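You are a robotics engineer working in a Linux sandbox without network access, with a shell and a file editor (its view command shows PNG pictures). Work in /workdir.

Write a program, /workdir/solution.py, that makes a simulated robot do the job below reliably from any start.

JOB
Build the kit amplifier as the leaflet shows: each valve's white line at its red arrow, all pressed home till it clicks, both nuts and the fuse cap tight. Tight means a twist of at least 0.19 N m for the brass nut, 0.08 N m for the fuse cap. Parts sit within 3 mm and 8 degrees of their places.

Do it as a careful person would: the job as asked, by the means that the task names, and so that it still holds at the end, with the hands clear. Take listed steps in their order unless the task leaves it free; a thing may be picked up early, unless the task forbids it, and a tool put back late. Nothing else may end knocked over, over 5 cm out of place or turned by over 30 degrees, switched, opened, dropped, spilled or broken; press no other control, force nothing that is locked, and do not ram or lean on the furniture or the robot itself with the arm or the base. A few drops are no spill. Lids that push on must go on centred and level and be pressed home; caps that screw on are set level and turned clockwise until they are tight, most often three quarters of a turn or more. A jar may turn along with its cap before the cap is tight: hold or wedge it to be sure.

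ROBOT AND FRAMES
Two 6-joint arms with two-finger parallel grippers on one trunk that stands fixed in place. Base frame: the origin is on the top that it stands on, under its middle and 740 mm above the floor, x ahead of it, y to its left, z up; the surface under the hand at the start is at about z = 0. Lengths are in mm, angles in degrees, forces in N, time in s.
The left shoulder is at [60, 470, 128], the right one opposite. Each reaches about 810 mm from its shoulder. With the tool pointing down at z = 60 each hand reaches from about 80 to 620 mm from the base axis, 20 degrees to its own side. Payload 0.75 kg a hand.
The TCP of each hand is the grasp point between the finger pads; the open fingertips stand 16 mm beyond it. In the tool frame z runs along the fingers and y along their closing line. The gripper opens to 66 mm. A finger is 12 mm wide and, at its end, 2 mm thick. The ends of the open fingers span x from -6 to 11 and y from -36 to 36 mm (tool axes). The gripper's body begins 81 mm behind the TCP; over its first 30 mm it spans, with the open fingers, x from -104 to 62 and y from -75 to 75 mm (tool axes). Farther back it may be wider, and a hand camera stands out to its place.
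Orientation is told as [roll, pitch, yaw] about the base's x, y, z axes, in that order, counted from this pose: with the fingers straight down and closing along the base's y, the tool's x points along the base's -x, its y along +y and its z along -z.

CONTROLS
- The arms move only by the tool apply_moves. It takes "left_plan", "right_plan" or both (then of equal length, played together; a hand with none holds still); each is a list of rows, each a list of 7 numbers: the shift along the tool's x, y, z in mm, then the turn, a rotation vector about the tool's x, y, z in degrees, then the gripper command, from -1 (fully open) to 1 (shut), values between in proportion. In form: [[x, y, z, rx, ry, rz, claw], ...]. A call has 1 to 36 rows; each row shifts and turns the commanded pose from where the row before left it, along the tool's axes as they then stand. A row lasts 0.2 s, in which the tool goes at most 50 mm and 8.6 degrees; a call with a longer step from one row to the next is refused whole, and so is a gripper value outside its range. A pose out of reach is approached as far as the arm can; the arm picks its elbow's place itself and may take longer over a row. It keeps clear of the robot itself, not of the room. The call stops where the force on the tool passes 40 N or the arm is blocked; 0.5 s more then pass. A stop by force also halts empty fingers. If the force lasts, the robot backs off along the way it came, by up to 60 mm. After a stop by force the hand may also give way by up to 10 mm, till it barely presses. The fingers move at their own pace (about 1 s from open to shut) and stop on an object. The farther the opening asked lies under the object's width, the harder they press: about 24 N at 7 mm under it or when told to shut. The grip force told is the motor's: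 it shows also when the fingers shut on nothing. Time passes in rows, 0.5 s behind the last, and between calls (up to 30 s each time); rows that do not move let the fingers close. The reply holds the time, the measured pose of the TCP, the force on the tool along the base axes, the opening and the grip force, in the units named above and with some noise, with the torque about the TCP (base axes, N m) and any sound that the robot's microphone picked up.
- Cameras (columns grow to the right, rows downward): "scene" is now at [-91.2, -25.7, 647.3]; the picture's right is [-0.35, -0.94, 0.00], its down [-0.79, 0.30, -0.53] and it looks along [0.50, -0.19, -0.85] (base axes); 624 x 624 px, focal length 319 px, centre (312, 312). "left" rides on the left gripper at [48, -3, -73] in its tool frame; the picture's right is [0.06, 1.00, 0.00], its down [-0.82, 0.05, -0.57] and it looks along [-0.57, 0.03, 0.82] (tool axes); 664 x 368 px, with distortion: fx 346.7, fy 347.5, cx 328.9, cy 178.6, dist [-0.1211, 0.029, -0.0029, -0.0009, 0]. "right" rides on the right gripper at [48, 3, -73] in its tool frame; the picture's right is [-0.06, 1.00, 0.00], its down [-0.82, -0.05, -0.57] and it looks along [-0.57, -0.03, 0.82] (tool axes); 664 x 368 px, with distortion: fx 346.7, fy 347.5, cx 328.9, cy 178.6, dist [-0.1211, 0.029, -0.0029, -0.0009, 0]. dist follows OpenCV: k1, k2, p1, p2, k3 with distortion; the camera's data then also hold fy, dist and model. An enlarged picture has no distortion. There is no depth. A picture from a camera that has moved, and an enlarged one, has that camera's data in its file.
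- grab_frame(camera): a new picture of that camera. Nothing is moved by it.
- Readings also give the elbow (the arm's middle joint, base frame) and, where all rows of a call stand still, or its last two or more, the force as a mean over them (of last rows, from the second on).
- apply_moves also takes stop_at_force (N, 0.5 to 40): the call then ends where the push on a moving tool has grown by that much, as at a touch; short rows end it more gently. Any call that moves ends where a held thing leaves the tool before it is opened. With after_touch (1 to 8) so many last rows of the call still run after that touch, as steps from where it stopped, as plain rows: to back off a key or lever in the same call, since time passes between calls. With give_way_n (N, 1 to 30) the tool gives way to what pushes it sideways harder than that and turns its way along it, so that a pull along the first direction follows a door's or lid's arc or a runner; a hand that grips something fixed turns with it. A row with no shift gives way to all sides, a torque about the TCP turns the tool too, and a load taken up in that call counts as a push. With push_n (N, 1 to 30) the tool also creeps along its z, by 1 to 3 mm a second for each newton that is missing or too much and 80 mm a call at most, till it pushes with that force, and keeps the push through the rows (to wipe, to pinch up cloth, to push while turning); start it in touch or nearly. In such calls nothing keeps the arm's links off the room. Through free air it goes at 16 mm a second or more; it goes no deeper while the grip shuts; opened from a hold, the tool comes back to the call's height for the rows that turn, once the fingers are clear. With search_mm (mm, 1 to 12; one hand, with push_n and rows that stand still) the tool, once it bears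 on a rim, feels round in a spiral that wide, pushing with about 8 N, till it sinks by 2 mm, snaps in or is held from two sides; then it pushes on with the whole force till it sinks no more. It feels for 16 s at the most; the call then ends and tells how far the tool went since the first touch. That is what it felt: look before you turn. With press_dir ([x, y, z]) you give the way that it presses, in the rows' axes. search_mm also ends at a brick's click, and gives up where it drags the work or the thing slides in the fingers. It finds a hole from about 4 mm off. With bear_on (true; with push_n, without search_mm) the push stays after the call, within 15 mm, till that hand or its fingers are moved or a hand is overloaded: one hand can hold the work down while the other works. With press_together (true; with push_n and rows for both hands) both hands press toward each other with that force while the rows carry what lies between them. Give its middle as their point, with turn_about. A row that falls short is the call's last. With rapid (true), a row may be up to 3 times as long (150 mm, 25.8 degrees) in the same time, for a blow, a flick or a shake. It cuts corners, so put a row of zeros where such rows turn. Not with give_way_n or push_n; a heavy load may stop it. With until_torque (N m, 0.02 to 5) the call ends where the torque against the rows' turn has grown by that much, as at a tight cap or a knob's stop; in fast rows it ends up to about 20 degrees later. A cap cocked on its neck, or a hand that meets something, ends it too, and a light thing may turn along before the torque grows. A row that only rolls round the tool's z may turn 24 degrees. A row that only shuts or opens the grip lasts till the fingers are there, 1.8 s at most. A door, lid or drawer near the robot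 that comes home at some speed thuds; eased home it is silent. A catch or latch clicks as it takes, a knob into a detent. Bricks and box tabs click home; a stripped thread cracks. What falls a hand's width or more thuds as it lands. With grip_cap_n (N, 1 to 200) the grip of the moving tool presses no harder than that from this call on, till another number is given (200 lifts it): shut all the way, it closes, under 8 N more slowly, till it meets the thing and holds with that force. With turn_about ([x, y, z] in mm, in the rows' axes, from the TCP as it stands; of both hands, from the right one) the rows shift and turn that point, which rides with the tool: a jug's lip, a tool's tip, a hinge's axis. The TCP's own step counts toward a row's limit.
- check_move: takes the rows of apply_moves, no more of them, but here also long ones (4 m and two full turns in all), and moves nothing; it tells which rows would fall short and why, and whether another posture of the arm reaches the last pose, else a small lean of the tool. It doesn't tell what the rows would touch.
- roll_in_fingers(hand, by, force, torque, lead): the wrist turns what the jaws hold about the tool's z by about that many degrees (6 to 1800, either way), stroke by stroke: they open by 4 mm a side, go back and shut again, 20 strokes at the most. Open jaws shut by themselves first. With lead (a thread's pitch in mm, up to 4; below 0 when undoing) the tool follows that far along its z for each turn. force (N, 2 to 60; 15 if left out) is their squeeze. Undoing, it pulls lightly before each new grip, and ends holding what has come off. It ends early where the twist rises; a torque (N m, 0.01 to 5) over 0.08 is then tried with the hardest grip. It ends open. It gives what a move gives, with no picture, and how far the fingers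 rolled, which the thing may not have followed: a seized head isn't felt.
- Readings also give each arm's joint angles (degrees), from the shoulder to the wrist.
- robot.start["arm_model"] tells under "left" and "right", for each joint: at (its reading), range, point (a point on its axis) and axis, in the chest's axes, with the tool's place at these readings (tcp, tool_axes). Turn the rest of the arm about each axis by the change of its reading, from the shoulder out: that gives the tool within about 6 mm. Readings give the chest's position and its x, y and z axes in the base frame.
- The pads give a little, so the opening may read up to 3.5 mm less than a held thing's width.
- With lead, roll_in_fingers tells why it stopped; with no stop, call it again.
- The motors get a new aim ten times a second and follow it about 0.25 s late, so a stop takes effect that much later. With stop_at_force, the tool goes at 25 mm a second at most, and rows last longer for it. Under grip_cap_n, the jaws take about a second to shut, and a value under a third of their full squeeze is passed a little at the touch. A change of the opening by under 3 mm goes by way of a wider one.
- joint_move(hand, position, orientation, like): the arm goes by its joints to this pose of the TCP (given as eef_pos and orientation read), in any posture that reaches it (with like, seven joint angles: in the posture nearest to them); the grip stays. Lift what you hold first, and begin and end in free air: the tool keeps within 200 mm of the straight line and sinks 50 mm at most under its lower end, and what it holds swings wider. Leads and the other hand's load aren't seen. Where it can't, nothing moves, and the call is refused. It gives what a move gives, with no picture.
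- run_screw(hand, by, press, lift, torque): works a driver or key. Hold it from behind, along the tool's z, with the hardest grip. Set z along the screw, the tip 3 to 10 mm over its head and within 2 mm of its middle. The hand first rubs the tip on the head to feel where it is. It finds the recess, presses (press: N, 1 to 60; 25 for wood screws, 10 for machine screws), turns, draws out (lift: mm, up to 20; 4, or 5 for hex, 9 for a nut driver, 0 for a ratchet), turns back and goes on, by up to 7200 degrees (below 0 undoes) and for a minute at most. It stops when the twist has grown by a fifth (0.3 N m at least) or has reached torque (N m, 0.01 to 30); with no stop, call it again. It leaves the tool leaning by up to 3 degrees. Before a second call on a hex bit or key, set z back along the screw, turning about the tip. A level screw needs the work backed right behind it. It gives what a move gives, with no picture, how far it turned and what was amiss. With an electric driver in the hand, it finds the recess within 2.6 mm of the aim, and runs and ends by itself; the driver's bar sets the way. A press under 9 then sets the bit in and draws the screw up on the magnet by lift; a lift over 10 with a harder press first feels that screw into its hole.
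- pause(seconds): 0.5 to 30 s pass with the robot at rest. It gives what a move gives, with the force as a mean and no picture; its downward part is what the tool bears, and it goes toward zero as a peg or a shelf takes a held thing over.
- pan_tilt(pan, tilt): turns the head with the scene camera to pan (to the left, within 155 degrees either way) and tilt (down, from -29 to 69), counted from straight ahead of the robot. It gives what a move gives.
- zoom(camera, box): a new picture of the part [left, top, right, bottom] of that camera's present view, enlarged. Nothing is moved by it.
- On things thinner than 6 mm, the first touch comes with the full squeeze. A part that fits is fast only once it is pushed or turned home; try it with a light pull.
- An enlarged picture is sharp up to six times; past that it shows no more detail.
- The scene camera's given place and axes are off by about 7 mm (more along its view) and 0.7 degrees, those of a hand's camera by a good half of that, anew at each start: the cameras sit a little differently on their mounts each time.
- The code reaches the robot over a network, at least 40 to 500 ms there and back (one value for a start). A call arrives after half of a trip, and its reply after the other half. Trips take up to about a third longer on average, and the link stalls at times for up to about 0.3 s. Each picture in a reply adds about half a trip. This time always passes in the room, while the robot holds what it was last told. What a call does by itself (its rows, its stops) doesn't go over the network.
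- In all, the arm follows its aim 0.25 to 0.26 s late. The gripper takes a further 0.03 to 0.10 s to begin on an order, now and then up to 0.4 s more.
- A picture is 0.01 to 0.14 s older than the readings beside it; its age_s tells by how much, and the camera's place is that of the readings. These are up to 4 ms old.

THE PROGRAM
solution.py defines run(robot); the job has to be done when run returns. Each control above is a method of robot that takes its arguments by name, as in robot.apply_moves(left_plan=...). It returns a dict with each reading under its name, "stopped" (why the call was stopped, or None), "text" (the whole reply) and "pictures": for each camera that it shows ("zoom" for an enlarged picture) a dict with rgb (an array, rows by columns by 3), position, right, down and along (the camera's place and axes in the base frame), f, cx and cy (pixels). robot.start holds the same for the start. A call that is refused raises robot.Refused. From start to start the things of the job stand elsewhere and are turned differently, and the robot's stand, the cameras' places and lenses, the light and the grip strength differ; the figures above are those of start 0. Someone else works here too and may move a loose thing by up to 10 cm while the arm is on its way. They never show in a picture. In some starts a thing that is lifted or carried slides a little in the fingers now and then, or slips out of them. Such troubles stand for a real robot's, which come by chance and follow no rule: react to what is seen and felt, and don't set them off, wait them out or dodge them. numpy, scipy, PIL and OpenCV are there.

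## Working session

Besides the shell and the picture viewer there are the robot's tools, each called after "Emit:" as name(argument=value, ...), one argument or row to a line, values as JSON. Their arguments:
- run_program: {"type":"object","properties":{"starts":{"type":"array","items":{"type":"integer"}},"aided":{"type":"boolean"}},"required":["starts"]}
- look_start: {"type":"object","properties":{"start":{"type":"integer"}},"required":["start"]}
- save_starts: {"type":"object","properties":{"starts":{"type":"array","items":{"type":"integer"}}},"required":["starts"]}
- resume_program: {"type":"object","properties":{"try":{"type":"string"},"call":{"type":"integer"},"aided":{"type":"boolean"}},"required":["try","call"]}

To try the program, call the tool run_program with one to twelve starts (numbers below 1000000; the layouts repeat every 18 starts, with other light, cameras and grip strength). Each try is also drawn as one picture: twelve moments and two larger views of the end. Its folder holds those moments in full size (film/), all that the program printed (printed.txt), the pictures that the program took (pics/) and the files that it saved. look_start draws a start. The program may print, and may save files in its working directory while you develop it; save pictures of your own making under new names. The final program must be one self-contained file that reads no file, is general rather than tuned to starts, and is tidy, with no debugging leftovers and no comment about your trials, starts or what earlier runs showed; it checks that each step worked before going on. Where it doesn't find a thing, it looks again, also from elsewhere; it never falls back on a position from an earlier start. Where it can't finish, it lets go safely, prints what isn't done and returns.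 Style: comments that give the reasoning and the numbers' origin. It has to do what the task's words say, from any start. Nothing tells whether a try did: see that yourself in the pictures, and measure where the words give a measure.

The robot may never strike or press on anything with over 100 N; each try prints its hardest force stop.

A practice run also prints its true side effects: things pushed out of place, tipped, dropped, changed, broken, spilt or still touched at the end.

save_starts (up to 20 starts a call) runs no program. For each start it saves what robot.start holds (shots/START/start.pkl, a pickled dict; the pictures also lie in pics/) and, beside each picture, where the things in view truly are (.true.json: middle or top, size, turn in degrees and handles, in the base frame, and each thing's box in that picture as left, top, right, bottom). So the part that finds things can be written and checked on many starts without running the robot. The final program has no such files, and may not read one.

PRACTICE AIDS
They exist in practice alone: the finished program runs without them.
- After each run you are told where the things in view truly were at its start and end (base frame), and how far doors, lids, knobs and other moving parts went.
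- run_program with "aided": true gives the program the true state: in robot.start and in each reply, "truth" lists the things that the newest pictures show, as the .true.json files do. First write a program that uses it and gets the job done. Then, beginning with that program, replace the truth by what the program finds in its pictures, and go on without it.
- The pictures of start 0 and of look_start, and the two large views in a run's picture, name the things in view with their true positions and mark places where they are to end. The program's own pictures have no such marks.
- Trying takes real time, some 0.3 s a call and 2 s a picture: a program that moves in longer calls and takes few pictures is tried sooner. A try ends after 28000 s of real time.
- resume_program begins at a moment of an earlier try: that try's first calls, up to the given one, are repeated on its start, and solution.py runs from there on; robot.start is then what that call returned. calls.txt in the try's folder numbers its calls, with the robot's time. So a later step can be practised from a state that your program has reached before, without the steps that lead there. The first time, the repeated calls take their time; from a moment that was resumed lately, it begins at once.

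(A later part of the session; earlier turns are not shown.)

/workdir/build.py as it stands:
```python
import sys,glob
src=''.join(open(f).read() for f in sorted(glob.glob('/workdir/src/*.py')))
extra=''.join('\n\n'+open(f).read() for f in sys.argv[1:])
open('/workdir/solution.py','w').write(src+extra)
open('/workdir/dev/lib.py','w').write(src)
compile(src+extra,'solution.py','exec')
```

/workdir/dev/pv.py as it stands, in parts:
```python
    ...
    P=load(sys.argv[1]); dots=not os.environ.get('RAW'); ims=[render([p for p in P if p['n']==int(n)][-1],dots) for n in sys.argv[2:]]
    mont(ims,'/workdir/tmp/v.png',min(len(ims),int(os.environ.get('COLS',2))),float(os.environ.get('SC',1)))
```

```bash
cd /workdir && cat src/40_arm.py src/50_room.py
```

```text
# ---------------------------------------------------------------------------------------------
# The arms. Links and ranges are those of robot.start["arm_model"]; both arms are counted with
# the right arm's signs, and the joint that has no range is left out.
# ---------------------------------------------------------------------------------------------

UPPER_ARM, UPPER_ARM_BEND = np.hypot(60, 300), np.degrees(np.arctan2(60, 300))
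FOREARM, WRIST_TO_TCP, OPENING = 300.0, 199.7, 66.0
TOOL_DOWN = turn(1, 180)
# Kept a few degrees inside the true ranges, and clear of the straight elbow and wrist.
JOINT_LOW = np.array([-165, -95, 24, -150, 12, -170])
JOINT_HIGH = np.array([165, 66, 168, 150, 123, 170])


def links(shoulder, q):
    """Frames at the six joints (the axes are z, y, y, z, y, z) and at the TCP."""
    waist = shift(*shoulder) @ turn(2, q[0])
    upper = waist @ turn(1, q[1])
    elbow = upper @ shift(60, 0, 300) @ turn(1, q[2])
    forearm = elbow @ turn(2, q[3])
    wrist = forearm @ shift(z=FOREARM) @ turn(1, q[4])
    hand = wrist @ turn(2, q[5])
    return waist, upper, elbow, forearm, wrist, hand, hand @ shift(z=WRIST_TO_TCP)


def joints(shoulder, tools):
    """Joint angles for tool poses, elbow up; NaN where one is too far off."""
    wrist = tools[..., :3, 3] - WRIST_TO_TCP * tools[..., :3, 2] - shoulder
    cosine = (length(wrist) ** 2 - UPPER_ARM ** 2 - FOREARM ** 2) / (2 * UPPER_ARM * FOREARM)
    bend = np.arccos(np.where(abs(cosine) < 1, cosine, np.nan))
    waist = np.arctan2(wrist[..., 1], wrist[..., 0])
    upper = (np.arctan2(length(wrist[..., :2]), wrist[..., 2])
             - np.arctan2(FOREARM * np.sin(bend), UPPER_ARM + FOREARM * np.cos(bend)))
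    # The rows of the tool's axes, turned back by the waist and by the forearm's pitch.
    x, y, z = np.moveaxis(tools[..., :3, :3], -2, 0)
    c, s = np.cos(waist)[..., None], np.sin(waist)[..., None]
    x, y = c * x + s * y, c * y - s * x
    c, s = np.cos(upper + bend)[..., None], np.sin(upper + bend)[..., None]
    x, z = c * x - s * z, s * x + c * z
    q = [waist, upper, bend, np.arctan2(y[..., 2], x[..., 2]),
         np.arctan2(np.hypot(x[..., 2], y[..., 2]), z[..., 2]), np.arctan2(z[..., 1], -z[..., 0])]
    return np.degrees(np.stack(q, -1)) + (0, -UPPER_ARM_BEND, UPPER_ARM_BEND, 0, 0, 0)


def slack(q):
    """How far each joint hangs from its command, and how far its friction lets it trail.

    Both follow the levers of the links' weights; the factors are fitted to steps in free air.
    """
    a = np.radians([q[1] + UPPER_ARM_BEND, q[1] + q[2], q[3], q[4]])
    (upper, fore, roll, pitch), c = np.sin(a), np.cos(a)
    hand = fore * c[3] + c[1] * pitch * c[2]
    sag = (0, 1.1 * upper + 0.6 * fore + 0.1 * hand, 0.55 * fore + 0.1 * hand,
           -0.55 * fore * pitch * roll, 0.35 * (c[1] * pitch + fore * c[3] * c[2]), 0)
    band = 0.25, max(0.48 * (upper + fore + 0.67 * hand) - 0.05, 0.15), 0.45, 0.15, 0.1, 0.22
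    return np.array(sag), np.array(band)


class Calibration:
    """A Kalman filter for all that the readings get wrong.

    For each arm: six joint offsets, its camera's seat (a twist) and the give of its three
    pitch joints under their own weight. Then the scene camera's seat and the chassis's pose.
    Every picture of the chassis ties them together.
    """

    ARM = {"left": slice(0, 15), "right": slice(15, 30)}
    SEAT = {"left": slice(6, 12), "right": slice(21, 27), "scene": slice(30, 36)}
    CHASSIS = slice(36, 42)

    def __init__(self):
        arm = [1.5, 1.5, 1.5, 2.5, 2.5, 2.5] + [3] * 3 + [0.4] * 3 + [0.4] * 3
        self.x = np.zeros(42)
        self.covariance = np.diag(np.array(arm * 2 + [6, 6, 9] + [0.6] * 3 + [1] * 6) ** 2)
        self.anchor = np.eye(4)
        self.arms = {}

    def free_chassis(self, rough):
        """Forgets where the chassis was; it still stands flat on the table."""
        self.anchor = rough
        self.x[self.CHASSIS] = 0
        self.covariance[self.CHASSIS] = self.covariance[:, self.CHASSIS] = 0
        self.covariance[self.CHASSIS, self.CHASSIS] = np.diag(
            np.array([20, 20, 0.5, 0.03, 0.03, 4]) ** 2)

    def loosen_chassis(self):
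        """Allows for the chassis having slid by a millimetre or two."""
        self.covariance[self.CHASSIS, self.CHASSIS] += np.diag([1.5, 1.5, 0, 0, 0, 0.5]) ** 2

    def chassis(self, x=None):
        return self.anchor @ twist((self.x if x is None else x)[self.CHASSIS])

    def offsets(self, name, q, x=None):
        """True minus read joint angles. The give follows the lever of the links beyond."""
        own = (self.x if x is None else x)[self.ARM[name]]
        upper, fore, hand = np.sin(np.radians(np.cumsum(q[[1, 2, 4]]) + (UPPER_ARM_BEND, 0, 0)))
        return own[:6] + (0, own[12] * (upper + 0.6 * fore + 0.2 * hand),
                          own[13] * (fore + 0.3 * hand), 0, own[14] * hand, 0)

    def camera(self, view, x=None):
        x = self.x if x is None else x
        seat = twist(x[self.SEAT[view.camera]])
        if view.camera == "scene":
            return view.stated @ seat
        arm = self.arms[view.camera]
        q = view.joints + self.offsets(arm.name, view.joints, x)
        return links(arm.shoulder, q)[-1] @ arm.mount @ seat

    def apparent(self, view):
        """How the chassis's apparent pose in a view depends on the state, and its covariance."""
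        back = inverse(self.chassis()) @ self.camera(view)
        _, slopes = derivative(
            lambda x: untwist(back @ inverse(self.camera(view, x)) @ self.chassis(x)), self.x)
        # What no constant explains, about the camera: 0.25 mm and 0.05 degrees a picture.
        _, loose = derivative(lambda x: untwist(back @ twist(x) @ inverse(back)), np.zeros(6))
        noise = loose @ np.diag(np.array([0.25] * 3 + [0.05] * 3) ** 2) @ loose.T
        return slopes, noise, slopes @ self.covariance @ slopes.T + noise

    def learn(self, view, fit, slopes, noise):
        """Takes in a fit that was made with the expectation from apparent() as its prior."""
        expected = slopes @ self.covariance @ slopes.T + noise
        gain = self.covariance @ slopes.T @ np.linalg.inv(expected)
        seen, before = inverse(view.pose) @ fit.pose, self.x
        for _ in range(3):
            miss = untwist(inverse(self.chassis()) @ self.camera(view) @ seen)
            self.x = before + gain @ (miss + slopes @ (self.x - before))
        self.covariance = self.covariance - gain @ (expected - fit.covariance) @ gain.T
        if view.camera != "scene":
            # Load and posture change the offsets a little, so the filter never quite freezes.
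            first = self.ARM[view.camera].start
            self.covariance[range(first, first + 6), range(first, first + 6)] += 0.02 ** 2
        view.pose = self.chassis() @ inverse(seen)


def hand_pieces(width):
    """The gripper's convex pieces: two fingers, their two carriages and the body. Each is a pair
    of rectangles (x, x, y, y, z) in the tool frame."""
    tips, roots, carriages = ([(x0, x1, s * (width / 2 + y0), s * (width / 2 + y1), z) for s in (-1, 1)]
                              for x0, x1, y0, y1, z in
                              ((-6, 7, 0, 2.5, 16.5), (-27, 31, 2, 21, -45), (-23, 23, 3, 24, -75)))
    body = [(-26, 26, -76, 76, -75, -102), (26, 60, -13, 13, -68, -110),
            (-112, 30, -28, 28, -97, -140), (-36, 36, -36, 36, -140, -235)]
    return np.array([*zip(tips, roots), *zip(roots, carriages),
                     *[(box[:5], box[:4] + box[5:]) for box in body]], float)


def corners(piece):
    return piece[:, [[0, 2, 4], [0, 3, 4], [1, 3, 4], [1, 2, 4]]].reshape(-1, 3)


def surface(pieces, step):
    """Points all over some pieces of the gripper, no farther apart than the step."""
    points = []
    for a, b in pieces:
        for share in np.linspace(0, 1, int(abs(b[4] - a[4]) / step) + 2):
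            x0, x1, y0, y1, z = a + share * (b - a)
            x, y = np.meshgrid(np.linspace(x0, x1, int(abs(x1 - x0) / step) + 2),
                               np.linspace(y0, y1, int(abs(y1 - y0) / step) + 2))
            outer = (x == x0) | (x == x1) | (y == y0) | (y == y1) | (share == 0)
            points.append(np.stack([x, y, 0 * x + z], -1)[outer])
    return np.vstack(points)


def finger_points(width):
    pieces = hand_pieces(width)
    return np.vstack([surface(pieces[:2], 8), surface(pieces[2:4], 16)])


BODY_POINTS = surface(hand_pieces(0)[4:], 20)


class Arm:
    """One arm, moved by true poses of its TCP."""

    def __init__(self, robot, name, calibration):
        self.robot, self.name, self.calibration = robot, name, calibration
        calibration.arms[name] = self
        model = robot.start["arm_model"][name]
        self.shoulder = np.add(robot.start["chest position"], model["point"][1])
        self.signs = np.array([model["axis"][0][2], 1, 1] * 2)[[0, 1, 2, 3, 4, 3]]
        # All that was heard, and where the hand was when a latch gave way.
        self.sounds, self.pops = [], []
        # Tool poses that the robot has turned down, or to which no way was found.
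        self.barred = []
        self.read(robot.start)
        self.mount = inverse(self.stated) @ stated_pose(robot.start["pictures"][name])
        self.command = self.stated
        self.synced = False
        self.extra, self.doubt = np.zeros((6, 2)), np.tile(np.diag([0.3, 0.1]) ** 2, (6, 1, 1))
        self.claw = -1.0
        # The part in the fingers, and its pose in the tool frame.
        self.load = self.hold = None

    def read(self, reply):
        self.reply = reply
        axes = Rotation.from_euler("xyz", reply[self.name + "_orientation"], degrees=True)
        self.stated = frame(axes.as_matrix(), reply[self.name + "_eef_pos"]) @ TOOL_DOWN
        self.q = self.joints_at(self.stated)
        self.width = reply[self.name + "_width"]
        self.sounds += [reply["heard"]] if "heard" in reply else []
        self.pops += [self.stated[:3, 3]] * (reply.get("heard") == "pop")
        return reply

    def joints_at(self, stated):
        """The joint readings are rounded to 0.1 degree, the pose is finer: use that if it can."""
        told = np.delete(self.reply[self.name + "_joint angles"], 2) * self.signs
        q = joints(self.shoulder, stated)
        return told + wrap(q - told) if q[2] > 20 else told

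    def pose_at(self, q):
        return links(self.shoulder, q + self.calibration.offsets(self.name, q))[-1]

    @property
    def pose(self):
        return self.pose_at(self.q)

    def solve(self, pose):
        """Joint readings that give a true pose; None out of reach."""
        q = joints(self.shoulder, pose)
        q = q - self.calibration.offsets(self.name, q - self.calibration.offsets(self.name, q))
        return q if (q > JOINT_LOW).all() and (q < JOINT_HIGH).all() else None

    def elbow_y(self, q):
        """How far to the right the arm sticks out: by its elbow (48 mm thick), or leaning back by
        the corner of its upper arm (35 mm)."""
        waist, upper = np.sin(np.radians(q[..., 0])), np.radians(q[..., 1])
        return self.shoulder[1] + np.minimum(
            UPPER_ARM * np.sin(upper + np.radians(UPPER_ARM_BEND)) * waist - 48,
            300 * np.sin(upper) * waist - 35)

    def base_gaps(self, tools, openings):
        """How far tool poses are from the robot's guard round this arm's base. To within 8 mm, it
        keeps the fingers' tips and roots and the box on the hand so far from four points in it."""
        base = [self.shoulder * (1, 1, 0) + (x, y, 54) for x in (-18, 29) for y in (-19, 19)]
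        hand = np.array([(2, 0, 12, 1), (2, 0, 12, 1), (1, -9, -44, 1), (1, 9, -44, 1), (-76, 0, -117, 1)])
        hand = hand + openings[..., None, None] / 2 * np.outer((-1, 1, -1, 1, 0), (0, 1, 0, 0))
        placed = (hand @ np.swapaxes(tools, -1, -2))[..., :3]
        return (length(placed[..., None, :] - base).min(-1) - (90, 90, 109, 109, 92)).min(-1)

    def reach(self, pose):
        q = self.solve(pose)
        if q is None:
            raise Trouble("out of reach")
        return q

    def play(self, commands):
        """Plays commanded joint angles, a row for each, split up where a row would be too long."""
        rows = []
        for q in commands:
            goal = links(self.shoulder, q)[-1]
            whole = untwist(inverse(self.command) @ goal)
            only_rolls = abs(whole[:5]).max() < 0.02
            count = int(max(length(whole[:3]) / 48, length(whole[3:]) / (23.9 if only_rolls else 8.4))) + 1
            for left in range(count, 0, -1):
                step = untwist(inverse(self.command) @ goal) / left
                step[:5] *= not only_rolls
                self.command = self.command @ twist(step)
                rows.append([*map(float, step), float(self.claw)])
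        for first in range(0, len(rows), 36):
            reply = self.send(rows[first:first + 36])
            if reply["stopped"]:
                break
        return reply

    def send(self, rows, **options):
        reply = self.read(self.robot.apply_moves(**{self.name + "_plan": rows}, **options))
        if reply["stopped"] or "out of reach" in reply["text"] or "push_n" in options:
            # After a stop or a guided move the robot's command is only roughly known.
            self.command, self.synced = self.stated, False
        return reply

    def sync(self):
        """joint_move takes an absolute pose, which makes the command known again. For free air."""
        if self.synced:
            return
        goal = links(self.shoulder, self.resting(self.q))[-1]
        turns = Rotation.from_matrix((goal @ TOOL_DOWN)[:3, :3]).as_euler("xyz", degrees=True)
        try:
            self.read(self.robot.joint_move(
                hand=self.name, position=goal[:3, 3].tolist(), orientation=turns.tolist(),
                like=self.reply[self.name + "_joint angles"]))
            self.command, self.synced = goal, True
        except self.robot.Refused:
            pass

    def resting(self, q):
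        """The command under which the joints stay at q."""
        return q - slack(q)[0] - self.extra[:, 0]

    def leading(self, path):
        """Commands for a run of joint angles, each just far enough ahead to make its joint slide."""
        ways = np.tanh(np.diff([self.q, *path], axis=0) / 0.06)
        return [self.resting(q) + (slack(q)[1] - self.extra[:, 1]) * way for q, way in zip(path, ways)]

    def permits(self, *poses):
        """Whether the robot would go through some poses; it keeps well off its own body."""
        path = [*map(self.solve, poses)]
        if any(q is None for q in path):
            return False
        self.sync()
        commands = self.leading([*np.linspace(self.q, path[0], 8)[1:], *path[1:]])
        goals = [self.command] + [links(self.shoulder, q)[-1] for q in commands]
        rows = [[*map(float, untwist(inverse(a) @ b)), self.claw] for a, b in zip(goals, goals[1:])]
        return "short" not in self.robot.check_move(**{self.name + "_plan": rows})["text"]

    def follow(self, path, touching=False):
        """Runs along joint angles. The lead is taken back at the end, or the joints would creep on."""
        steps, commands = np.diff([self.q, *path], axis=0), self.leading(path)
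        reply = self.play(commands + [commands[-1], self.resting(path[-1])])
        if reply["stopped"] and not touching:
            raise Trouble(reply["stopped"])
        if self.synced and not touching:
            self.learn(self.q - path[-1], np.tanh(steps[-1] / 0.06), abs(steps).sum())

    def wind(self, command):
        """Turns the hand clockwise to a command; returns the torque against that, in N m."""
        reply = self.play([command])
        if reply["stopped"]:
            raise Trouble(reply["stopped"])
        return -self.pose[:3, 2] @ reply[self.name + "_moment"]

    def learn(self, miss, way, travelled):
        """A Kalman filter for each joint: how much more it hangs and how much less it trails than
        slack() says. A joint lands within about 0.12 degree; its sag drifts as the arm travels."""
        self.doubt[:, 0, 0] += min(0.001 * travelled, 0.05)
        self.doubt[:, 1, 1] += 0.0005
        slopes = np.stack([np.ones(6), way], 1) * (abs(way) > 0.8)[:, None]
        both = (self.doubt @ slopes[..., None])[..., 0]
        gain = both / ((both * slopes).sum(1) + 0.12 ** 2)[:, None]
        self.extra = np.clip(self.extra + gain * miss[:, None], (-3, -0.4), (3, 0.2))
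        self.doubt -= gain[:, :, None] * both[:, None]

    def settle(self, goal, within, point=(0, 0, 0), way=EZ):
        """Nudges the joints till a point of the tool frame is so near to where the goal puts it.

        Errors along the way it will go on count less. The wrist joints jump by 0.3 degree when they
        break free, so they are left alone once the tool points right to 0.8 degree, and each try
        asks for less.
        """
        for nudges in range(8):
            miss = put(goal, point) - put(self.pose, point)
            askew = length(untwist(inverse(goal) @ self.pose)[3:]) > 0.8
            near = length(miss - 0.7 * (miss @ way) * way) < within + 0.12 * nudges
            if nudges == 7 or near and not askew:
                return
            if askew:
                self.follow([self.reach(goal)])
            else:
                _, slopes = derivative(
                    lambda q: put(self.pose_at(np.r_[q, self.q[3:]]), point), self.q[:3])
                self.follow([self.q + np.r_[np.linalg.solve(slopes, miss), 0, 0, 0]])

    def dip(self, goal, point, above, below, within=0.5):
        """Lets a point of the tool frame down through where a goal puts it, from so far above to so
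        far below, by the shoulder alone. Returns how far above that place it ends.

        Joints that move together get out of step by their friction, which throws the point a
        millimetre aside. One joint keeps to its arc, and drags nothing if it is held up.
        """
        q, target = self.reach(goal), put(goal, point)
        down = np.degrees(1 / length((target - self.shoulder)[:2])) * np.eye(6)[1]
        start = self.pose_at(q - above * down)
        self.line(start, 4, touching=True)
        self.settle(start, within, point, unit(put(start, point) - target))
        drop = put(self.pose, point)[2] - target[2] + below
        self.follow(np.linspace(self.q, self.q + drop * down, int(abs(drop) / 1.6) + 2)[1:], touching=True)
        return put(self.pose, point)[2] - target[2]

    @property
    def give(self):
        """How far beyond a contact the tool is asked to go to press with 6 N. The shoulder yields
        a radian to 150 N m, so the arm is four times as stiff at half the reach."""
        return 6 * length((self.pose[:3, 3] - self.shoulder)[:2]) ** 2 / 150e3

    def nudge_down(self, depth):
        """Asks the shoulder alone for so many mm more, and half a degree for its friction; but for
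        no more than it takes to press lightly."""
        reach = length((self.pose[:3, 3] - self.shoulder)[:2])
        down = min(np.degrees(depth / reach) + 0.5, np.degrees(self.give / reach)) * np.eye(6)[1]
        self.follow([self.q + share * down for share in (0.6, 0.8, 1)], touching=True)

    def undip(self, height):
        """Lifts the tool by the shoulder alone."""
        up = -np.degrees(height / length((self.pose[:3, 3] - self.shoulder)[:2])) * np.eye(6)[1]
        self.follow(np.linspace(self.q, self.q + up, int(height / 4) + 2)[1:], touching=True)

    def sweep(self, *stops):
        """Joint angles from here through the stops, one set for each row, slower at the end."""
        path, q = [], self.q
        for stop in stops:
            marks = [self.pose_at(q + (stop - q) * k / 4) for k in range(5)]
            steps = np.array([untwist(inverse(a) @ b) for a, b in zip(marks, marks[1:])])
            count = int(4 * max(length(steps[:, :3]).max() / 40, length(steps[:, 3:]).max() / 7.5)) + 1
            path += [q + (stop - q) * (k + 1) / count for k in range(count)]
            q = stop
        before = path[-2] if len(path) > 1 else self.q
        return np.array(path[:-1] + [before + 0.7 * (q - before), q])

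    def line(self, goal, step, touching=False):
        """Goes straight to a pose, by at most so many mm a row."""
        if not touching:
            self.sync()
        start = self.pose
        whole = untwist(inverse(start) @ goal)
        count = int(max(length(whole[:3]) / step, length(whole[3:]) / 6)) + 1
        self.follow([self.reach(between(start, goal, (k + 1) / count)) for k in range(count)], touching)

    def rise(self, height):
        """Lifts the command straight up from wherever a push has left it."""
        rows = int(height / 4) + 1
        self.command = lifted(self.command, height)
        return self.send([[*map(float, height / rows * self.stated[2, :3]), 0.0, 0.0, 0.0, self.claw]] * rows)

    def still(self, count):
        return [[0.0] * 6 + [self.claw]] * count

    def press(self, force, rows=6, **options):
        """Pushes straight down, however the tool leans."""
        return self.send(self.still(rows), push_n=force, press_dir=(-self.pose[2, :3]).tolist(), **options)

    def set_opening(self, width):
        """The fingers follow during the next rows."""
        self.claw = float(np.clip(1 - 2 * width / OPENING, -1, 1))

    def jaws(self, width):
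        self.set_opening(width)
        self.send(self.still(1))


# ---------------------------------------------------------------------------------------------
# Keeping clear of things
# ---------------------------------------------------------------------------------------------

AMPLE = 20.0


def clearances(solids, poses, points):
    """For each pose, how near its points come to the table or a solid (AMPLE at the most)."""
    poses = np.asarray(poses)
    placed = points @ poses[:, :3, :3].transpose(0, 2, 1) + poses[:, None, :3, 3]
    least = np.minimum(placed[..., 2].min(1), AMPLE)
    owner, placed = np.repeat(np.arange(len(poses)), len(points)), placed.reshape(-1, 3)
    low, high = placed.min(0) - AMPLE, placed.max(0) + AMPLE
    for solid in solids:
        if (solid.low < high).all() and (solid.high > low).all():
            near = np.flatnonzero(placed[:, 2] < solid.high[2] + AMPLE)
            for axis in range(2):
                along = placed[near, axis]
                near = near[(along > solid.low[axis] - AMPLE) & (along < solid.high[axis] + AMPLE)]
            np.minimum.at(least, owner[near], solid.gap(placed[near]))
    return least


def route(arm, goal, solids, points, wall):
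    """Joint angles to pass on the way to a tool pose: up, across and down, as low as is clear.

    It keeps 12 mm from the solids, though near its ends it need be no clearer than they are.
    Long ways pass over the tallest loose part (108 mm), in case one has been moved unseen.
    """
    def overhead(pose, level):
        """Raises the lowest point to a level. The hand leans about that point: toward the
        shoulder when it is too far off, away from it when the arm would fold too tightly."""
        lowest = min(put(pose, points), key=lambda point: point[2])
        stops, rise = [], level - lowest[2]
        axis = unit(np.cross(EZ, arm.shoulder - lowest))
        for step in np.diff(np.r_[0:rise:25, max(rise, 0)]):
            pose, lowest = lifted(pose, step), lowest + step * EZ
            for _ in range(20):
                q = arm.solve(pose)
                if q is not None and q[2] > 30 and arm.elbow_y(q) > wall + 7:
                    stops.append(q)
                    break
                sense = -1.5 if joints(arm.shoulder, pose)[2] > 80 else 1
                pose = shift(*lowest) @ twist(np.r_[0, 0, 0, sense * axis]) @ shift(*-lowest) @ pose
        return stops

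    def shortfall(stops):
        path = [arm.q]
        for a, b in zip([arm.q] + stops, stops):
            count = int(abs(b - a) @ (0.6, 0.6, 0.5, 0.3, 0.3, 0.12)) + 1
            path += [a + (b - a) * (k + 1) / count for k in range(count)]
        poses = np.array([arm.pose_at(q) for q in path])
        gaps = np.minimum(clearances(solids, poses, points), arm.elbow_y(np.array(path)) - wall + 6)
        away = length(poses[:, None, :3, 3] - poses[[0, -1], :3, 3])
        return (np.minimum((gaps[[0, -1]] - 1 + 0.05 * away).min(1), 12) - gaps).max()

    def detours(a, b):
        """Straight across; with the arm folded, which keeps it off the far things; or swerving."""
        yield []
        yield [q * (1, 0, 0, 0, 0, 1) + (0, -15, 95, 0, 95, 0) for q in (a, b)]
        for waist, roll in ((20, 0), (-20, 0), (0, 70), (0, -70), (40, 0), (-40, 0)):
            yield [np.clip((a + b) / 2 + (waist, 0, 0, 0, 0, roll), JOINT_LOW, JOINT_HIGH)]

    @functools.cache
    def ways(level):
        ups, downs = overhead(start, level), overhead(goal, level)[::-1] + [end]
        return [ups + middle + downs for middle in detours([arm.q, *ups][-1], downs[0])]

    start, end, options = arm.pose, arm.reach(goal), []
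    near = length(goal[:3, 3] - start[:3, 3]) < 70
    for detour in range(8):
        for level in (0, 90, 125, 170, 215, 280)[0 if near else 2:]:
            stops = ways(level)[detour]
            options.append((shortfall(stops), stops))
            if options[-1][0] <= 0.8 * detour:
                return stops
    missing, stops = min(options, key=lambda option: option[0])
    if missing > 8:
        raise Trouble("no clear way")
    return stops
```

```bash
cd /workdir && python3 build.py && python3 -c "import solution" && grep -n -i -E "trial|\bstart [0-9]|\bstarts\b|earlier run|layout|debug|TODO|truth|pickle|open\(" solution.py | head -20; awk 'length>120' solution.py | wc -l; wc -l solution.py; cp solution.py tmp/clean_c17b.py
```

```text
1708:        starts = [self.chassis]
1721:            starts += [pose for _, pose in sorted(drawn, key=lambda entry: -entry[0])[:7]]
1723:        fit = max((Fit([view], outline, self.chassis, expected, reaches, start) for start in starts),
1
2909 solution.py
```

Emit:
run_program(
  starts=[200,201,202,203,204,205,206,207],
)

```text
start 200: the program ran to its end; ended at 1856 s after 1207 calls; force stops 0; side effects: none; picture: runs/036_start200/film.png
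truly, at the start (base frame, mm): amplifier chassis middle [310.0, -20.0, 54.0], turned -90.0 degrees; output transformer middle [376.0, 278.0, 22.0], turned -59.0 degrees; output transformer middle [113.0, 209.0, 22.0], turned 153.0 degrees; fuse middle [310.0, -371.0, 20.0], turned -90.0 degrees; brass nut middle [65.0, 111.0, 7.0], turned 123.0 degrees; brass nut middle [262.0, 213.0, 7.0], turned 99.0 degrees; plug-in capacitor middle [144.0, -84.0, 29.0], turned 170.0 degrees; plug-in capacitor middle [242.0, 329.0, 29.0], turned -170.0 degrees; rectifier valve middle [322.0, -277.0, 33.0], turned 65.0 degrees; small valve middle [310.0, -239.0, 37.0], turned -110.0 degrees; small valve middle [249.0, -389.0, 11.0], turned 71.0 degrees; valve shield middle [128.0, -188.0, 24.0], turned 150.0 degrees; valve shield middle [491.0, -212.0, 24.0], turned 40.0 degrees; power valve middle [517.0, -281.0, 48.0], turned -46.0 degrees; power valve middle [536.0, -388.0, 48.0], turned 64.0 degrees; fuse cap middle [138.0, -238.0, 15.0], turned -160.0 degrees
truly, at the end (base frame, mm): amplifier chassis middle [310.0, -20.0, 54.0], turned -90.0 degrees; output transformer middle [369.0, 93.0, 72.0], turned -151.0 degrees; output transformer middle [368.0, -133.0, 72.0], turned 54.0 degrees; brass nut middle [368.0, -133.0, 100.0], turned 164.0 degrees; brass nut middle [368.0, 93.0, 100.0], turned -47.0 degrees; plug-in capacitor middle [372.0, -73.0, 80.0], turned -60.0 degrees; plug-in capacitor middle [372.0, 31.0, 81.0], turned 151.0 degrees; rectifier valve middle [366.0, -20.0, 102.0], turned -90.0 degrees; small valve middle [302.0, -55.0, 80.0], turned -90.0 degrees; small valve middle [302.0, 15.0, 80.0], turned -89.0 degrees; valve shield middle [302.0, 15.0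, 74.0], turned -80.0 degrees; valve shield middle [302.0, -55.0, 74.0], turned 0.0 degrees; power valve middle [298.0, -120.0, 99.0], turned -90.0 degrees; power valve middle [298.0, 80.0, 99.0], turned -90.0 degrees; fuse cap middle [242.0, -135.0, 75.0], turned 170.0 degrees; pointer knob middle [244.0, 10.0, 63.0], turned -90.0 degrees
rectifier valve: the rectifier valve is not where it was seen

start 201: the program ran to its end; ended at 1738 s after 1101 calls; force stops 0; side effects: none; picture: runs/036_start201/film.png
truly, at the start (base frame, mm): amplifier chassis middle [310.0, -20.0, 54.0], turned -90.0 degrees; output transformer middle [509.0, 338.0, 22.0], turned -163.0 degrees; output transformer middle [63.0, 165.0, 22.0], turned -34.0 degrees; fuse middle [310.0, -371.0, 20.0], turned -90.0 degrees; brass nut middle [113.0, 34.0, 7.0], turned -71.0 degrees; brass nut middle [173.0, 163.0, 7.0], turned -39.0 degrees; plug-in capacitor middle [159.0, 212.0, 29.0], turned 13.0 degrees; plug-in capacitor middle [102.0, 255.0, 29.0], turned 73.0 degrees; rectifier valve middle [447.0, -355.0, 51.0], turned 40.0 degrees; small valve middle [356.0, -199.0, 10.0], turned 78.0 degrees; small valve middle [310.0, -305.0, 37.0], turned -60.0 degrees; valve shield middle [237.0, -240.0, 24.0], turned -137.0 degrees; valve shield middle [395.0, -465.0, 24.0], turned -176.0 degrees; power valve middle [560.0, -259.0, 48.0], turned -20.0 degrees; power valve middle [476.0, -469.0, 48.0], turned 108.0 degrees; fuse cap middle [151.0, -246.0, 15.0], turned -22.0 degrees
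truly, at the end (base frame, mm): amplifier chassis middle [310.0, -20.0, 54.0], turned -90.0 degrees; output transformer middle [368.0, 93.0, 72.0], turned 57.0 degrees; output transformer middle [369.0, -132.0, 72.0], turned -16.0 degrees; brass nut middle [368.0, -133.0, 100.0], turned 9.0 degrees; brass nut middle [368.0, 93.0, 100.0], turned -80.0 degrees; plug-in capacitor middle [372.0, 33.0, 80.0], turned -17.0 degrees; plug-in capacitor middle [372.0, -73.0, 80.0], turned 81.0 degrees; rectifier valve middle [366.0, -20.0, 102.0], turned -90.0 degrees; small valve middle [302.0, 15.0, 80.0], turned -88.0 degrees; small valve middle [302.0, -55.0, 80.0], turned -89.0 degrees; valve shield middle [302.0, 15.0, 74.0], turned 35.0 degrees; valve shield middle [302.0, -55.0, 74.0], turned -174.0 degrees; power valve middle [298.0, 80.0, 99.0], turned -90.0 degrees; power valve middle [298.0, -120.0, 99.0], turned -90.0 degrees; fuse cap middle [242.0, -135.0, 75.0], turned -120.0 degrees; pointer knob middle [244.0, -50.0, 63.0], turned -90.0 degrees
valve shield: the valve shield is not where it was seen

start 202: the program ran to its end; ended at 1553 s after 1039 calls; force stops 0; side effects: none; picture: runs/036_start202/film.png
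truly, at the start (base frame, mm): amplifier chassis middle [267.0, -21.0, 54.0], turned -87.0 degrees; output transformer middle [150.0, 235.0, 22.0], turned 34.0 degrees; output transformer middle [273.0, 344.0, 22.0], turned -172.0 degrees; brass nut middle [119.0, 55.0, 7.0], turned 57.0 degrees; brass nut middle [182.0, 322.0, 7.0], turned 150.0 degrees; plug-in capacitor middle [93.0, -94.0, 29.0], turned -128.0 degrees; plug-in capacitor middle [321.0, 193.0, 29.0], turned -64.0 degrees; rectifier valve middle [440.0, -292.0, 18.0], turned 91.0 degrees; small valve middle [260.0, -239.0, 37.0], turned -110.0 degrees; small valve middle [260.0, -305.0, 37.0], turned -60.0 degrees; valve shield middle [408.0, 9.0, 24.0], turned 56.0 degrees; valve shield middle [228.0, -448.0, 24.0], turned -38.0 degrees; power valve middle [345.0, -239.0, 53.0], turned -65.0 degrees; power valve middle [185.0, -347.0, 48.0], turned 69.0 degrees; fuse cap middle [-9.0, -243.0, 15.0], turned -33.0 degrees; pointer knob middle [335.0, 277.0, 10.0], turned 149.0 degrees
truly, at the end (base frame, mm): amplifier chassis middle [267.0, -21.0, 54.0], turned -87.0 degrees; output transformer middle [331.0, -130.0, 72.0], turned -144.0 degrees; output transformer middle [319.0, 95.0, 72.0], turned 91.0 degrees; brass nut middle [331.0, -131.0, 100.0], turned 147.0 degrees; brass nut middle [319.0, 95.0, 100.0], turned -15.0 degrees; plug-in capacitor middle [332.0, -71.0, 80.0], turned -155.0 degrees; plug-in capacitor middle [326.0, 35.0, 80.0], turned 159.0 degrees; rectifier valve middle [323.0, -18.0, 102.0], turned -87.0 degrees; small valve middle [261.0, -56.0, 80.0], turned -85.0 degrees; small valve middle [257.0, 14.0, 80.0], turned -87.0 degrees; valve shield middle [257.0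, 14.0, 74.0], turned 100.0 degrees; valve shield middle [261.0, -56.0, 74.0], turned -74.0 degrees; power valve middle [260.0, -122.0, 99.0], turned -86.0 degrees; power valve middle [249.0, 78.0, 99.0], turned -87.0 degrees; fuse cap middle [205.0, -140.0, 75.0], turned -174.0 degrees; pointer knob middle [199.0, 5.0, 63.0], turned -87.0 degrees

start 203: the program ran to its end; ended at 2510 s after 1382 calls; force stops 0; side effects: none; picture: runs/036_start203/film.png
truly, at the start (base frame, mm): amplifier chassis middle [267.0, -23.0, 54.0], turned -16.0 degrees; output transformer middle [376.0, 413.0, 22.0], turned 87.0 degrees; output transformer middle [498.0, 314.0, 22.0], turned -55.0 degrees; fuse middle [310.0, -371.0, 20.0], turned -90.0 degrees; brass nut middle [105.0, 147.0, 7.0], turned 110.0 degrees; brass nut middle [24.0, 256.0, 7.0], turned -72.0 degrees; plug-in capacitor middle [370.0, 202.0, 29.0], turned 106.0 degrees; plug-in capacitor middle [504.0, 180.0, 29.0], turned 114.0 degrees; rectifier valve middle [434.0, -320.0, 51.0], turned -172.0 degrees; small valve middle [283.0, -183.0, 10.0], turned 99.0 degrees; small valve middle [358.0, -329.0, 19.0], turned 50.0 degrees; valve shield middle [208.0, -496.0, 24.0], turned -101.0 degrees; valve shield middle [48.0, -275.0, 24.0], turned -87.0 degrees; power valve middle [344.0, -177.0, 15.0], turned -121.0 degrees; power valve middle [490.0, -450.0, 48.0], turned -53.0 degrees; fuse cap middle [194.0, -290.0, 15.0], turned -13.0 degrees
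truly, at the end (base frame, mm): amplifier chassis middle [267.0, -23.0, 54.0], turned -16.0 degrees; output transformer middle [173.0, 63.0, 72.0], turned 91.0 degrees; output transformer middle [391.0, 2.0, 72.0], turned 35.0 degrees; brass nut middle [173.0, 63.0, 100.0], turned -160.0 degrees; brass nut middle [391.0, 2.0, 100.0], turned 149.0 degrees; plug-in capacitor middle [232.0, 51.0, 80.0], turned 180.0 degrees; plug-in capacitor middle [334.0, 22.0, 80.0], turned 47.0 degrees; rectifier valve middle [282.0, 31.0, 102.0], turned -16.0 degrees; small valve middle [298.0, -40.0, 80.0], turned -17.0 degrees; small valve middle [231.0, -21.0, 80.0], turned -15.0 degrees; valve shield middle [298.0, -40.0, 74.0], turned 104.0 degrees; valve shield middle [231.0, -21.0, 74.0], turned -45.0 degrees; power valve middle [360.0, -62.0, 99.0], turned -16.0 degrees; power valve middle [167.0, -8.0, 99.0], turned -17.0 degrees; fuse cap middle [359.0, -120.0, 75.0], turned 145.0 degrees; pointer knob middle [278.0, -95.0, 63.0], turned -16.0 degrees

start 204: the program ran to its end; ended at 1497 s after 989 calls; force stops 0; side effects: none; picture: runs/036_start204/film.png
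truly, at the start (base frame, mm): amplifier chassis middle [250.0, -67.0, 54.0], turned -88.0 degrees; output transformer middle [424.0, 224.0, 22.0], turned 126.0 degrees; output transformer middle [330.0, 169.0, 22.0], turned -29.0 degrees; brass nut middle [169.0, 138.0, 7.0], turned 31.0 degrees; brass nut middle [169.0, 232.0, 7.0], turned 28.0 degrees; plug-in capacitor middle [399.0, 94.0, 29.0], turned -31.0 degrees; plug-in capacitor middle [89.0, 130.0, 29.0], turned 55.0 degrees; rectifier valve middle [498.0, -351.0, 51.0], turned 13.0 degrees; small valve middle [260.0, -289.0, 37.0], turned -110.0 degrees; small valve middle [308.0, -379.0, 19.0], turned -120.0 degrees; valve shield middle [146.0, -369.0, 24.0], turned -102.0 degrees; valve shield middle [4.0, -130.0, 24.0], turned -120.0 degrees; power valve middle [412.0, -335.0, 48.0], turned 58.0 degrees; power valve middle [296.0, -501.0, 48.0], turned -153.0 degrees; fuse cap middle [209.0, -486.0, 15.0], turned -76.0 degrees; pointer knob middle [89.0, 326.0, 10.0], turned 43.0 degrees
truly, at the end (base frame, mm): amplifier chassis middle [250.0, -67.0, 54.0], turned -88.0 degrees; output transformer middle [313.0, -177.0, 72.0], turned 132.0 degrees; output transformer middle [304.0, 47.0, 72.0], turned -116.0 degrees; brass nut middle [313.0, -178.0, 100.0], turned -75.0 degrees; brass nut middle [304.0, 48.0, 100.0], turned 48.0 degrees; plug-in capacitor middle [310.0, -13.0, 81.0], turned -59.0 degrees; plug-in capacitor middle [314.0, -118.0, 80.0], turned 97.0 degrees; rectifier valve middle [306.0, -65.0, 102.0], turned -88.0 degrees; small valve middle [244.0, -102.0, 80.0], turned -85.0 degrees; small valve middle [241.0, -32.0, 80.0], turned -88.0 degrees; valve shield middle [244.0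, -102.0, 74.0], turned -49.0 degrees; valve shield middle [241.0, -32.0, 74.0], turned 152.0 degrees; power valve middle [234.0, 32.0, 99.0], turned -87.0 degrees; power valve middle [242.0, -168.0, 99.0], turned -88.0 degrees; fuse cap middle [187.0, -185.0, 75.0], turned -39.0 degrees; pointer knob middle [186.0, -100.0, 63.0], turned -88.0 degrees

start 205: the program ran to its end; ended at 1932 s after 1212 calls; force stops 0; side effects: none; picture: runs/036_start205/film.png
truly, at the start (base frame, mm): amplifier chassis middle [303.0, -8.0, 54.0], turned -90.0 degrees; output transformer middle [93.0, 88.0, 22.0], turned 91.0 degrees; output transformer middle [512.0, 348.0, 22.0], turned -40.0 degrees; fuse middle [310.0, -371.0, 20.0], turned -90.0 degrees; brass nut middle [54.0, 147.0, 7.0], turned -82.0 degrees; brass nut middle [205.0, 210.0, 7.0], turned 98.0 degrees; plug-in capacitor middle [117.0, 9.0, 29.0], turned -94.0 degrees; plug-in capacitor middle [227.0, 386.0, 29.0], turned 114.0 degrees; rectifier valve middle [525.0, -281.0, 51.0], turned -23.0 degrees; small valve middle [285.0, -205.0, 29.0], turned 179.0 degrees; small valve middle [357.0, -267.0, 19.0], turned -4.0 degrees; valve shield middle [206.0, -451.0, 24.0], turned 43.0 degrees; valve shield middle [449.0, -127.0, 24.0], turned 16.0 degrees; power valve middle [455.0, -229.0, 48.0], turned 177.0 degrees; power valve middle [395.0, -371.0, 53.0], turned -125.0 degrees; fuse cap middle [217.0, -332.0, 15.0], turned -54.0 degrees
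truly, at the end (base frame, mm): amplifier chassis middle [303.0, -8.0, 54.0], turned -90.0 degrees; output transformer middle [361.0, -120.0, 72.0], turned 111.0 degrees; output transformer middle [362.0, 104.0, 72.0], turned 6.0 degrees; brass nut middle [361.0, -121.0, 100.0], turned -168.0 degrees; brass nut middle [362.0, 105.0, 100.0], turned -50.0 degrees; plug-in capacitor middle [365.0, -61.0, 80.0], turned -46.0 degrees; plug-in capacitor middle [366.0, 45.0, 80.0], turned -26.0 degrees; rectifier valve middle [359.0, -8.0, 102.0], turned -91.0 degrees; small valve middle [295.0, -43.0, 80.0], turned -91.0 degrees; small valve middle [296.0, 27.0, 80.0], turned -89.0 degrees; valve shield middle [295.0, -43.0, 74.0], turned 123.0 degrees; valve shield middle [296.0, 27.0, 74.0], turned -54.0 degrees; power valve middle [291.0, -108.0, 99.0], turned -90.0 degrees; power valve middle [292.0, 92.0, 99.0], turned -90.0 degrees; fuse cap middle [235.0, -123.0, 75.0], turned -125.0 degrees; pointer knob middle [237.0, -38.0, 63.0], turned -90.0 degrees
brass nut: the brass nut is not where it was seen

start 206: the program ran to its end; ended at 1842 s after 1154 calls; force stops 0; side effects: none; picture: runs/036_start206/film.png
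truly, at the start (base frame, mm): amplifier chassis middle [333.0, -22.0, 54.0], turned -92.0 degrees; output transformer middle [103.0, 87.0, 22.0], turned 35.0 degrees; output transformer middle [387.0, 202.0, 22.0], turned 96.0 degrees; fuse middle [310.0, -371.0, 20.0], turned -90.0 degrees; brass nut middle [181.0, 75.0, 7.0], turned 20.0 degrees; brass nut middle [68.0, 212.0, 7.0], turned 92.0 degrees; plug-in capacitor middle [408.0, 330.0, 29.0], turned -147.0 degrees; plug-in capacitor middle [162.0, 338.0, 14.0], turned -155.0 degrees; rectifier valve middle [497.0, -326.0, 51.0], turned 0.0 degrees; small valve middle [310.0, -239.0, 37.0], turned -110.0 degrees; small valve middle [364.0, -314.0, 29.0], turned -146.0 degrees; valve shield middle [139.0, -28.0, 24.0], turned 173.0 degrees; valve shield middle [266.0, -435.0, 24.0], turned -157.0 degrees; power valve middle [395.0, -239.0, 53.0], turned -65.0 degrees; power valve middle [432.0, -408.0, 48.0], turned 96.0 degrees; fuse cap middle [156.0, -364.0, 15.0], turned -104.0 degrees
truly, at the end (base frame, mm): amplifier chassis middle [333.0, -22.0, 54.0], turned -91.0 degrees; output transformer middle [389.0, -136.0, 72.0], turned 128.0 degrees; output transformer middle [394.0, 89.0, 72.0], turned -56.0 degrees; brass nut middle [388.0, -137.0, 100.0], turned -121.0 degrees; brass nut middle [394.0, 89.0, 100.0], turned -62.0 degrees; plug-in capacitor middle [397.0, 29.0, 80.0], turned 152.0 degrees; plug-in capacitor middle [394.0, -77.0, 80.0], turned 52.0 degrees; rectifier valve middle [389.0, -24.0, 102.0], turned -92.0 degrees; small valve middle [326.0, 13.0, 80.0], turned -92.0 degrees; small valve middle [324.0, -57.0, 80.0], turned -92.0 degrees; valve shield middle [326.0, 13.0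, 74.0], turned -178.0 degrees; valve shield middle [324.0, -57.0, 74.0], turned 12.0 degrees; power valve middle [324.0, 78.0, 99.0], turned -91.0 degrees; power valve middle [319.0, -122.0, 99.0], turned -91.0 degrees; fuse cap middle [262.0, -135.0, 75.0], turned -150.0 degrees; pointer knob middle [266.0, -51.0, 63.0], turned -87.0 degrees
capacitor: the capacitor stands askew

start 207: the program ran to its end; ended at 1814 s after 1173 calls; force stops 0; side effects: none; picture: runs/036_start207/film.png
truly, at the start (base frame, mm): amplifier chassis middle [310.0, -70.0, 54.0], turned -90.0 degrees; output transformer middle [37.0, 200.0, 22.0], turned -52.0 degrees; output transformer middle [170.0, -100.0, 22.0], turned -1.0 degrees; fuse middle [310.0, -421.0, 20.0], turned -90.0 degrees; brass nut middle [81.0, -3.0, 7.0], turned -164.0 degrees; brass nut middle [374.0, 163.0, 7.0], turned 66.0 degrees; plug-in capacitor middle [460.0, 50.0, 29.0], turned -106.0 degrees; plug-in capacitor middle [457.0, -164.0, 29.0], turned -48.0 degrees; rectifier valve middle [528.0, -367.0, 51.0], turned 146.0 degrees; small valve middle [310.0, -289.0, 37.0], turned -110.0 degrees; small valve middle [310.0, -355.0, 37.0], turned -60.0 degrees; valve shield middle [455.0, -286.0, 24.0], turned 53.0 degrees; valve shield middle [422.0, -504.0, 24.0], turned 82.0 degrees; power valve middle [357.0, -277.0, 48.0], turned 129.0 degrees; power valve middle [473.0, -471.0, 48.0], turned -9.0 degrees; fuse cap middle [197.0, -424.0, 15.0], turned 117.0 degrees
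truly, at the end (base frame, mm): amplifier chassis middle [310.0, -70.0, 54.0], turned -90.0 degrees; output transformer middle [368.0, 43.0, 72.0], turned -87.0 degrees; output transformer middle [368.0, -182.0, 72.0], turned 119.0 degrees; brass nut middle [368.0, -183.0, 100.0], turned -84.0 degrees; brass nut middle [368.0, 43.0, 100.0], turned 117.0 degrees; plug-in capacitor middle [372.0, -17.0, 80.0], turned -93.0 degrees; plug-in capacitor middle [372.0, -123.0, 80.0], turned -38.0 degrees; rectifier valve middle [366.0, -70.0, 102.0], turned -90.0 degrees; small valve middle [302.0, -105.0, 80.0], turned -90.0 degrees; small valve middle [302.0, -35.0, 80.0], turned -90.0 degrees; valve shield middle [302.0, -35.0, 74.0], turned -68.0 degrees; valve shield middle [302.0, -105.0, 74.0], turned 91.0 degrees; power valve middle [298.0, 30.0, 99.0], turned -90.0 degrees; power valve middle [298.0, -170.0, 99.0], turned -89.0 degrees; fuse cap middle [242.0, -185.0, 75.0], turned 130.0 degrees; pointer knob middle [244.0, -40.0, 63.0], turned -89.0 degrees
transformer: the transformer is not where it was seen
capacitor: the capacitor stands askew
capacitor: out of reach
capacitor: the capacitor stands askew
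```

```bash
cd /workdir; ls runs/036_start200 runs/036_start200/film; ls runs/036_start200/pics | tail -8; tail -5 runs/036_start200/calls.txt | cut -c1-250
```

```text
runs/036_start200:
calls.txt
film
film.png
pics
printed.txt
solution.py

runs/036_start200/film:
00_0s.png
01_52s.png
02_115s.png
03_186s.png
04_290s.png
05_442s.png
06_679s.png
07_809s.png
08_1004s.png
09_1236s.png
10_1520s.png
11_1856s.png
991_zoom.json
991_zoom.png
993_zoom.json
993_zoom.png
995_zoom.json
995_zoom.png
996_left.json
996_left.png
1203 1848.4 s apply_moves
1204 1850.2 s apply_moves
1205 1850.3 s grab_frame
1206 1850.5 s zoom
1207 1855.8 s apply_moves
```

View /workdir/runs/036_start207/film.png

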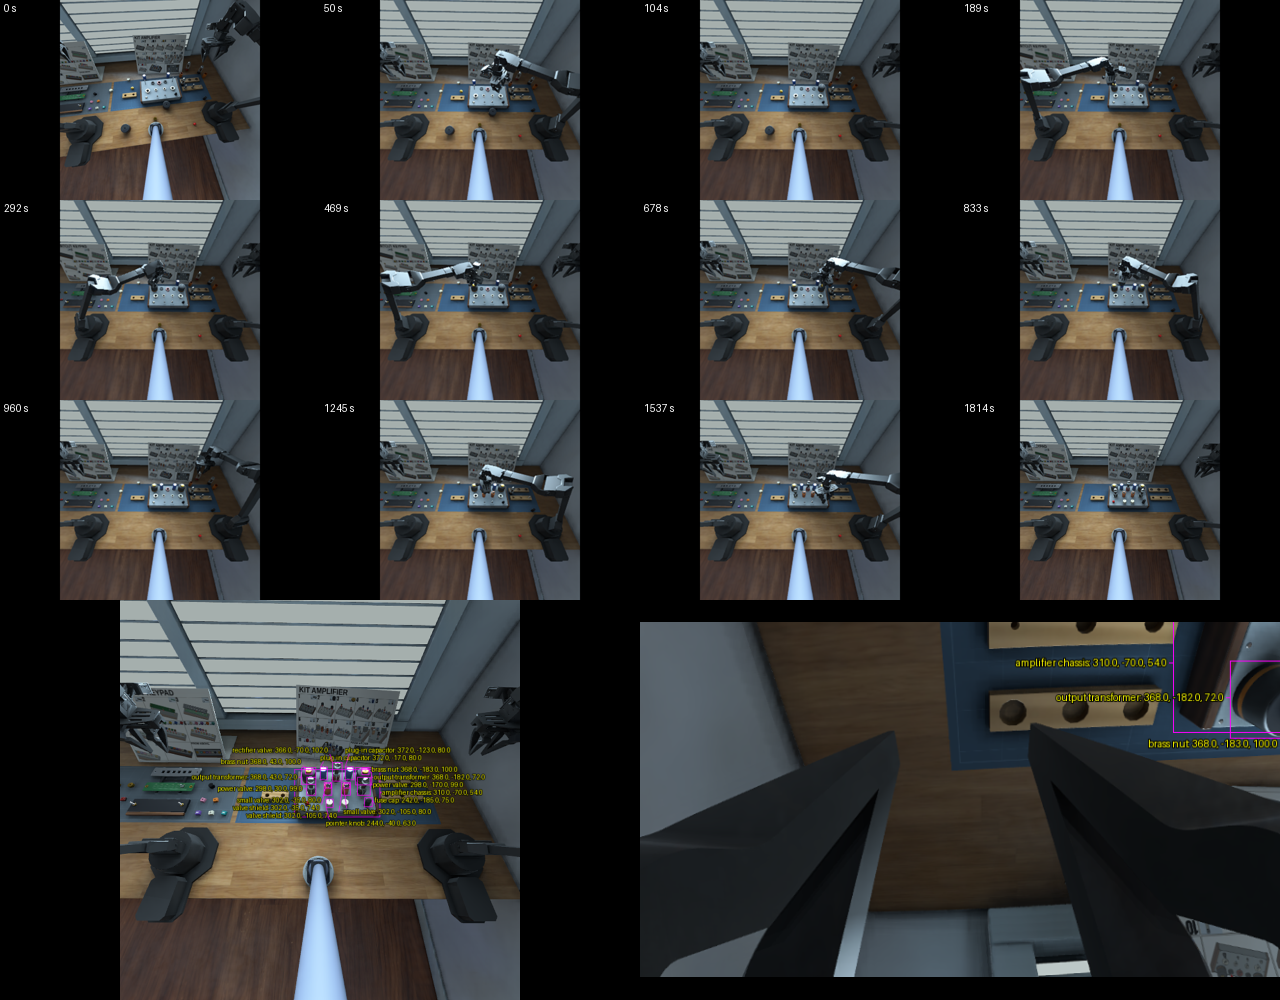

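```bash
cd /workdir && python3 -c "
from PIL import Image
print(Image.open('runs/036_start200/film/11_1856s.png').size)"; cat runs/036_start200/pics/995_zoom.json | head -40 | tr -d '\n '; echo; ls runs/036_start200/pics/*.png | sed 's/.*\///' | sort -n | tail -32 | tr '\n' ' '; ls runs/036_start200/pics/*.png | wc -l
```

```text
(640, 400)
{"position":[286.4,120.5,208.4],"right":[0.9729,0.2251,0.0519],"down":[0.1588,-0.8149,0.5575],"along":[0.1678,-0.5341,-0.8286],"f":366.2,"cx":314.0,"cy":205.9,"age_s":0.084}
1009_left.png 1010_zoom.png 1013_zoom.png 1022_right.png 1038_right.png 1039_zoom.png 1041_zoom.png 1049_zoom.png 1050_right.png 1088_right.png 1089_zoom.png 1096_zoom.png 1109_zoom.png 1124_zoom.png 1141_zoom.png 1169_zoom.png 1178_zoom.png 1179_right.png 1212_right.png 1213_zoom.png 1215_zoom.png 1218_zoom.png 1228_zoom.png 1229_right.png 1238_right.png 1239_zoom.png 1242_zoom.png 1244_zoom.png 1256_zoom.png 1257_left.png 1269_left.png 1270_zoom.png 208
```

```bash
cd /workdir && cat > tmp/ends.py <<'EOF'
import sys,glob,os,re,json,cv2,numpy as np
rows=[]
for run in sys.argv[1:]:
    d='/workdir/runs/'+run
    pics=sorted((int(os.path.basename(p).split('_')[0]),p) for p in glob.glob(d+'/pics/*.png'))
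    conf=[(a,b) for a,b in zip(pics,pics[1:]) if b[0]==a[0]+1 and 'zoom' in b[1] and 'zoom' not in a[1] and 'scene' not in a[1]]
    H=200; cells=[]
    im=cv2.imread(conf[-1][0][1]); cells.append(cv2.resize(im,(int(im.shape[1]*H/im.shape[0]),H),interpolation=cv2.INTER_AREA))
    for a,b in conf[-5:]:
        im=cv2.imread(b[1]); h,w=im.shape[:2]; im=im[:,(w-h)//2:(w+h)//2]
        c=cv2.resize(im,(H,H),interpolation=cv2.INTER_AREA); cv2.putText(c,str(b[0]),(2,12),0,.4,(0,255,255),1); cells.append(c)
    r=np.hstack(cells); cv2.putText(r,run,(2,14),0,.5,(0,255,255),1); rows.append(r)
cv2.imwrite('/workdir/tmp/v.png',np.vstack(rows))
EOF
python3 tmp/ends.py 036_start20{0,1,2,3} && cp tmp/v.png tmp/v1.png && python3 tmp/ends.py 036_start20{4,5,6,7} && cp tmp/v.png tmp/v2.png
```

```text
(no output)
```

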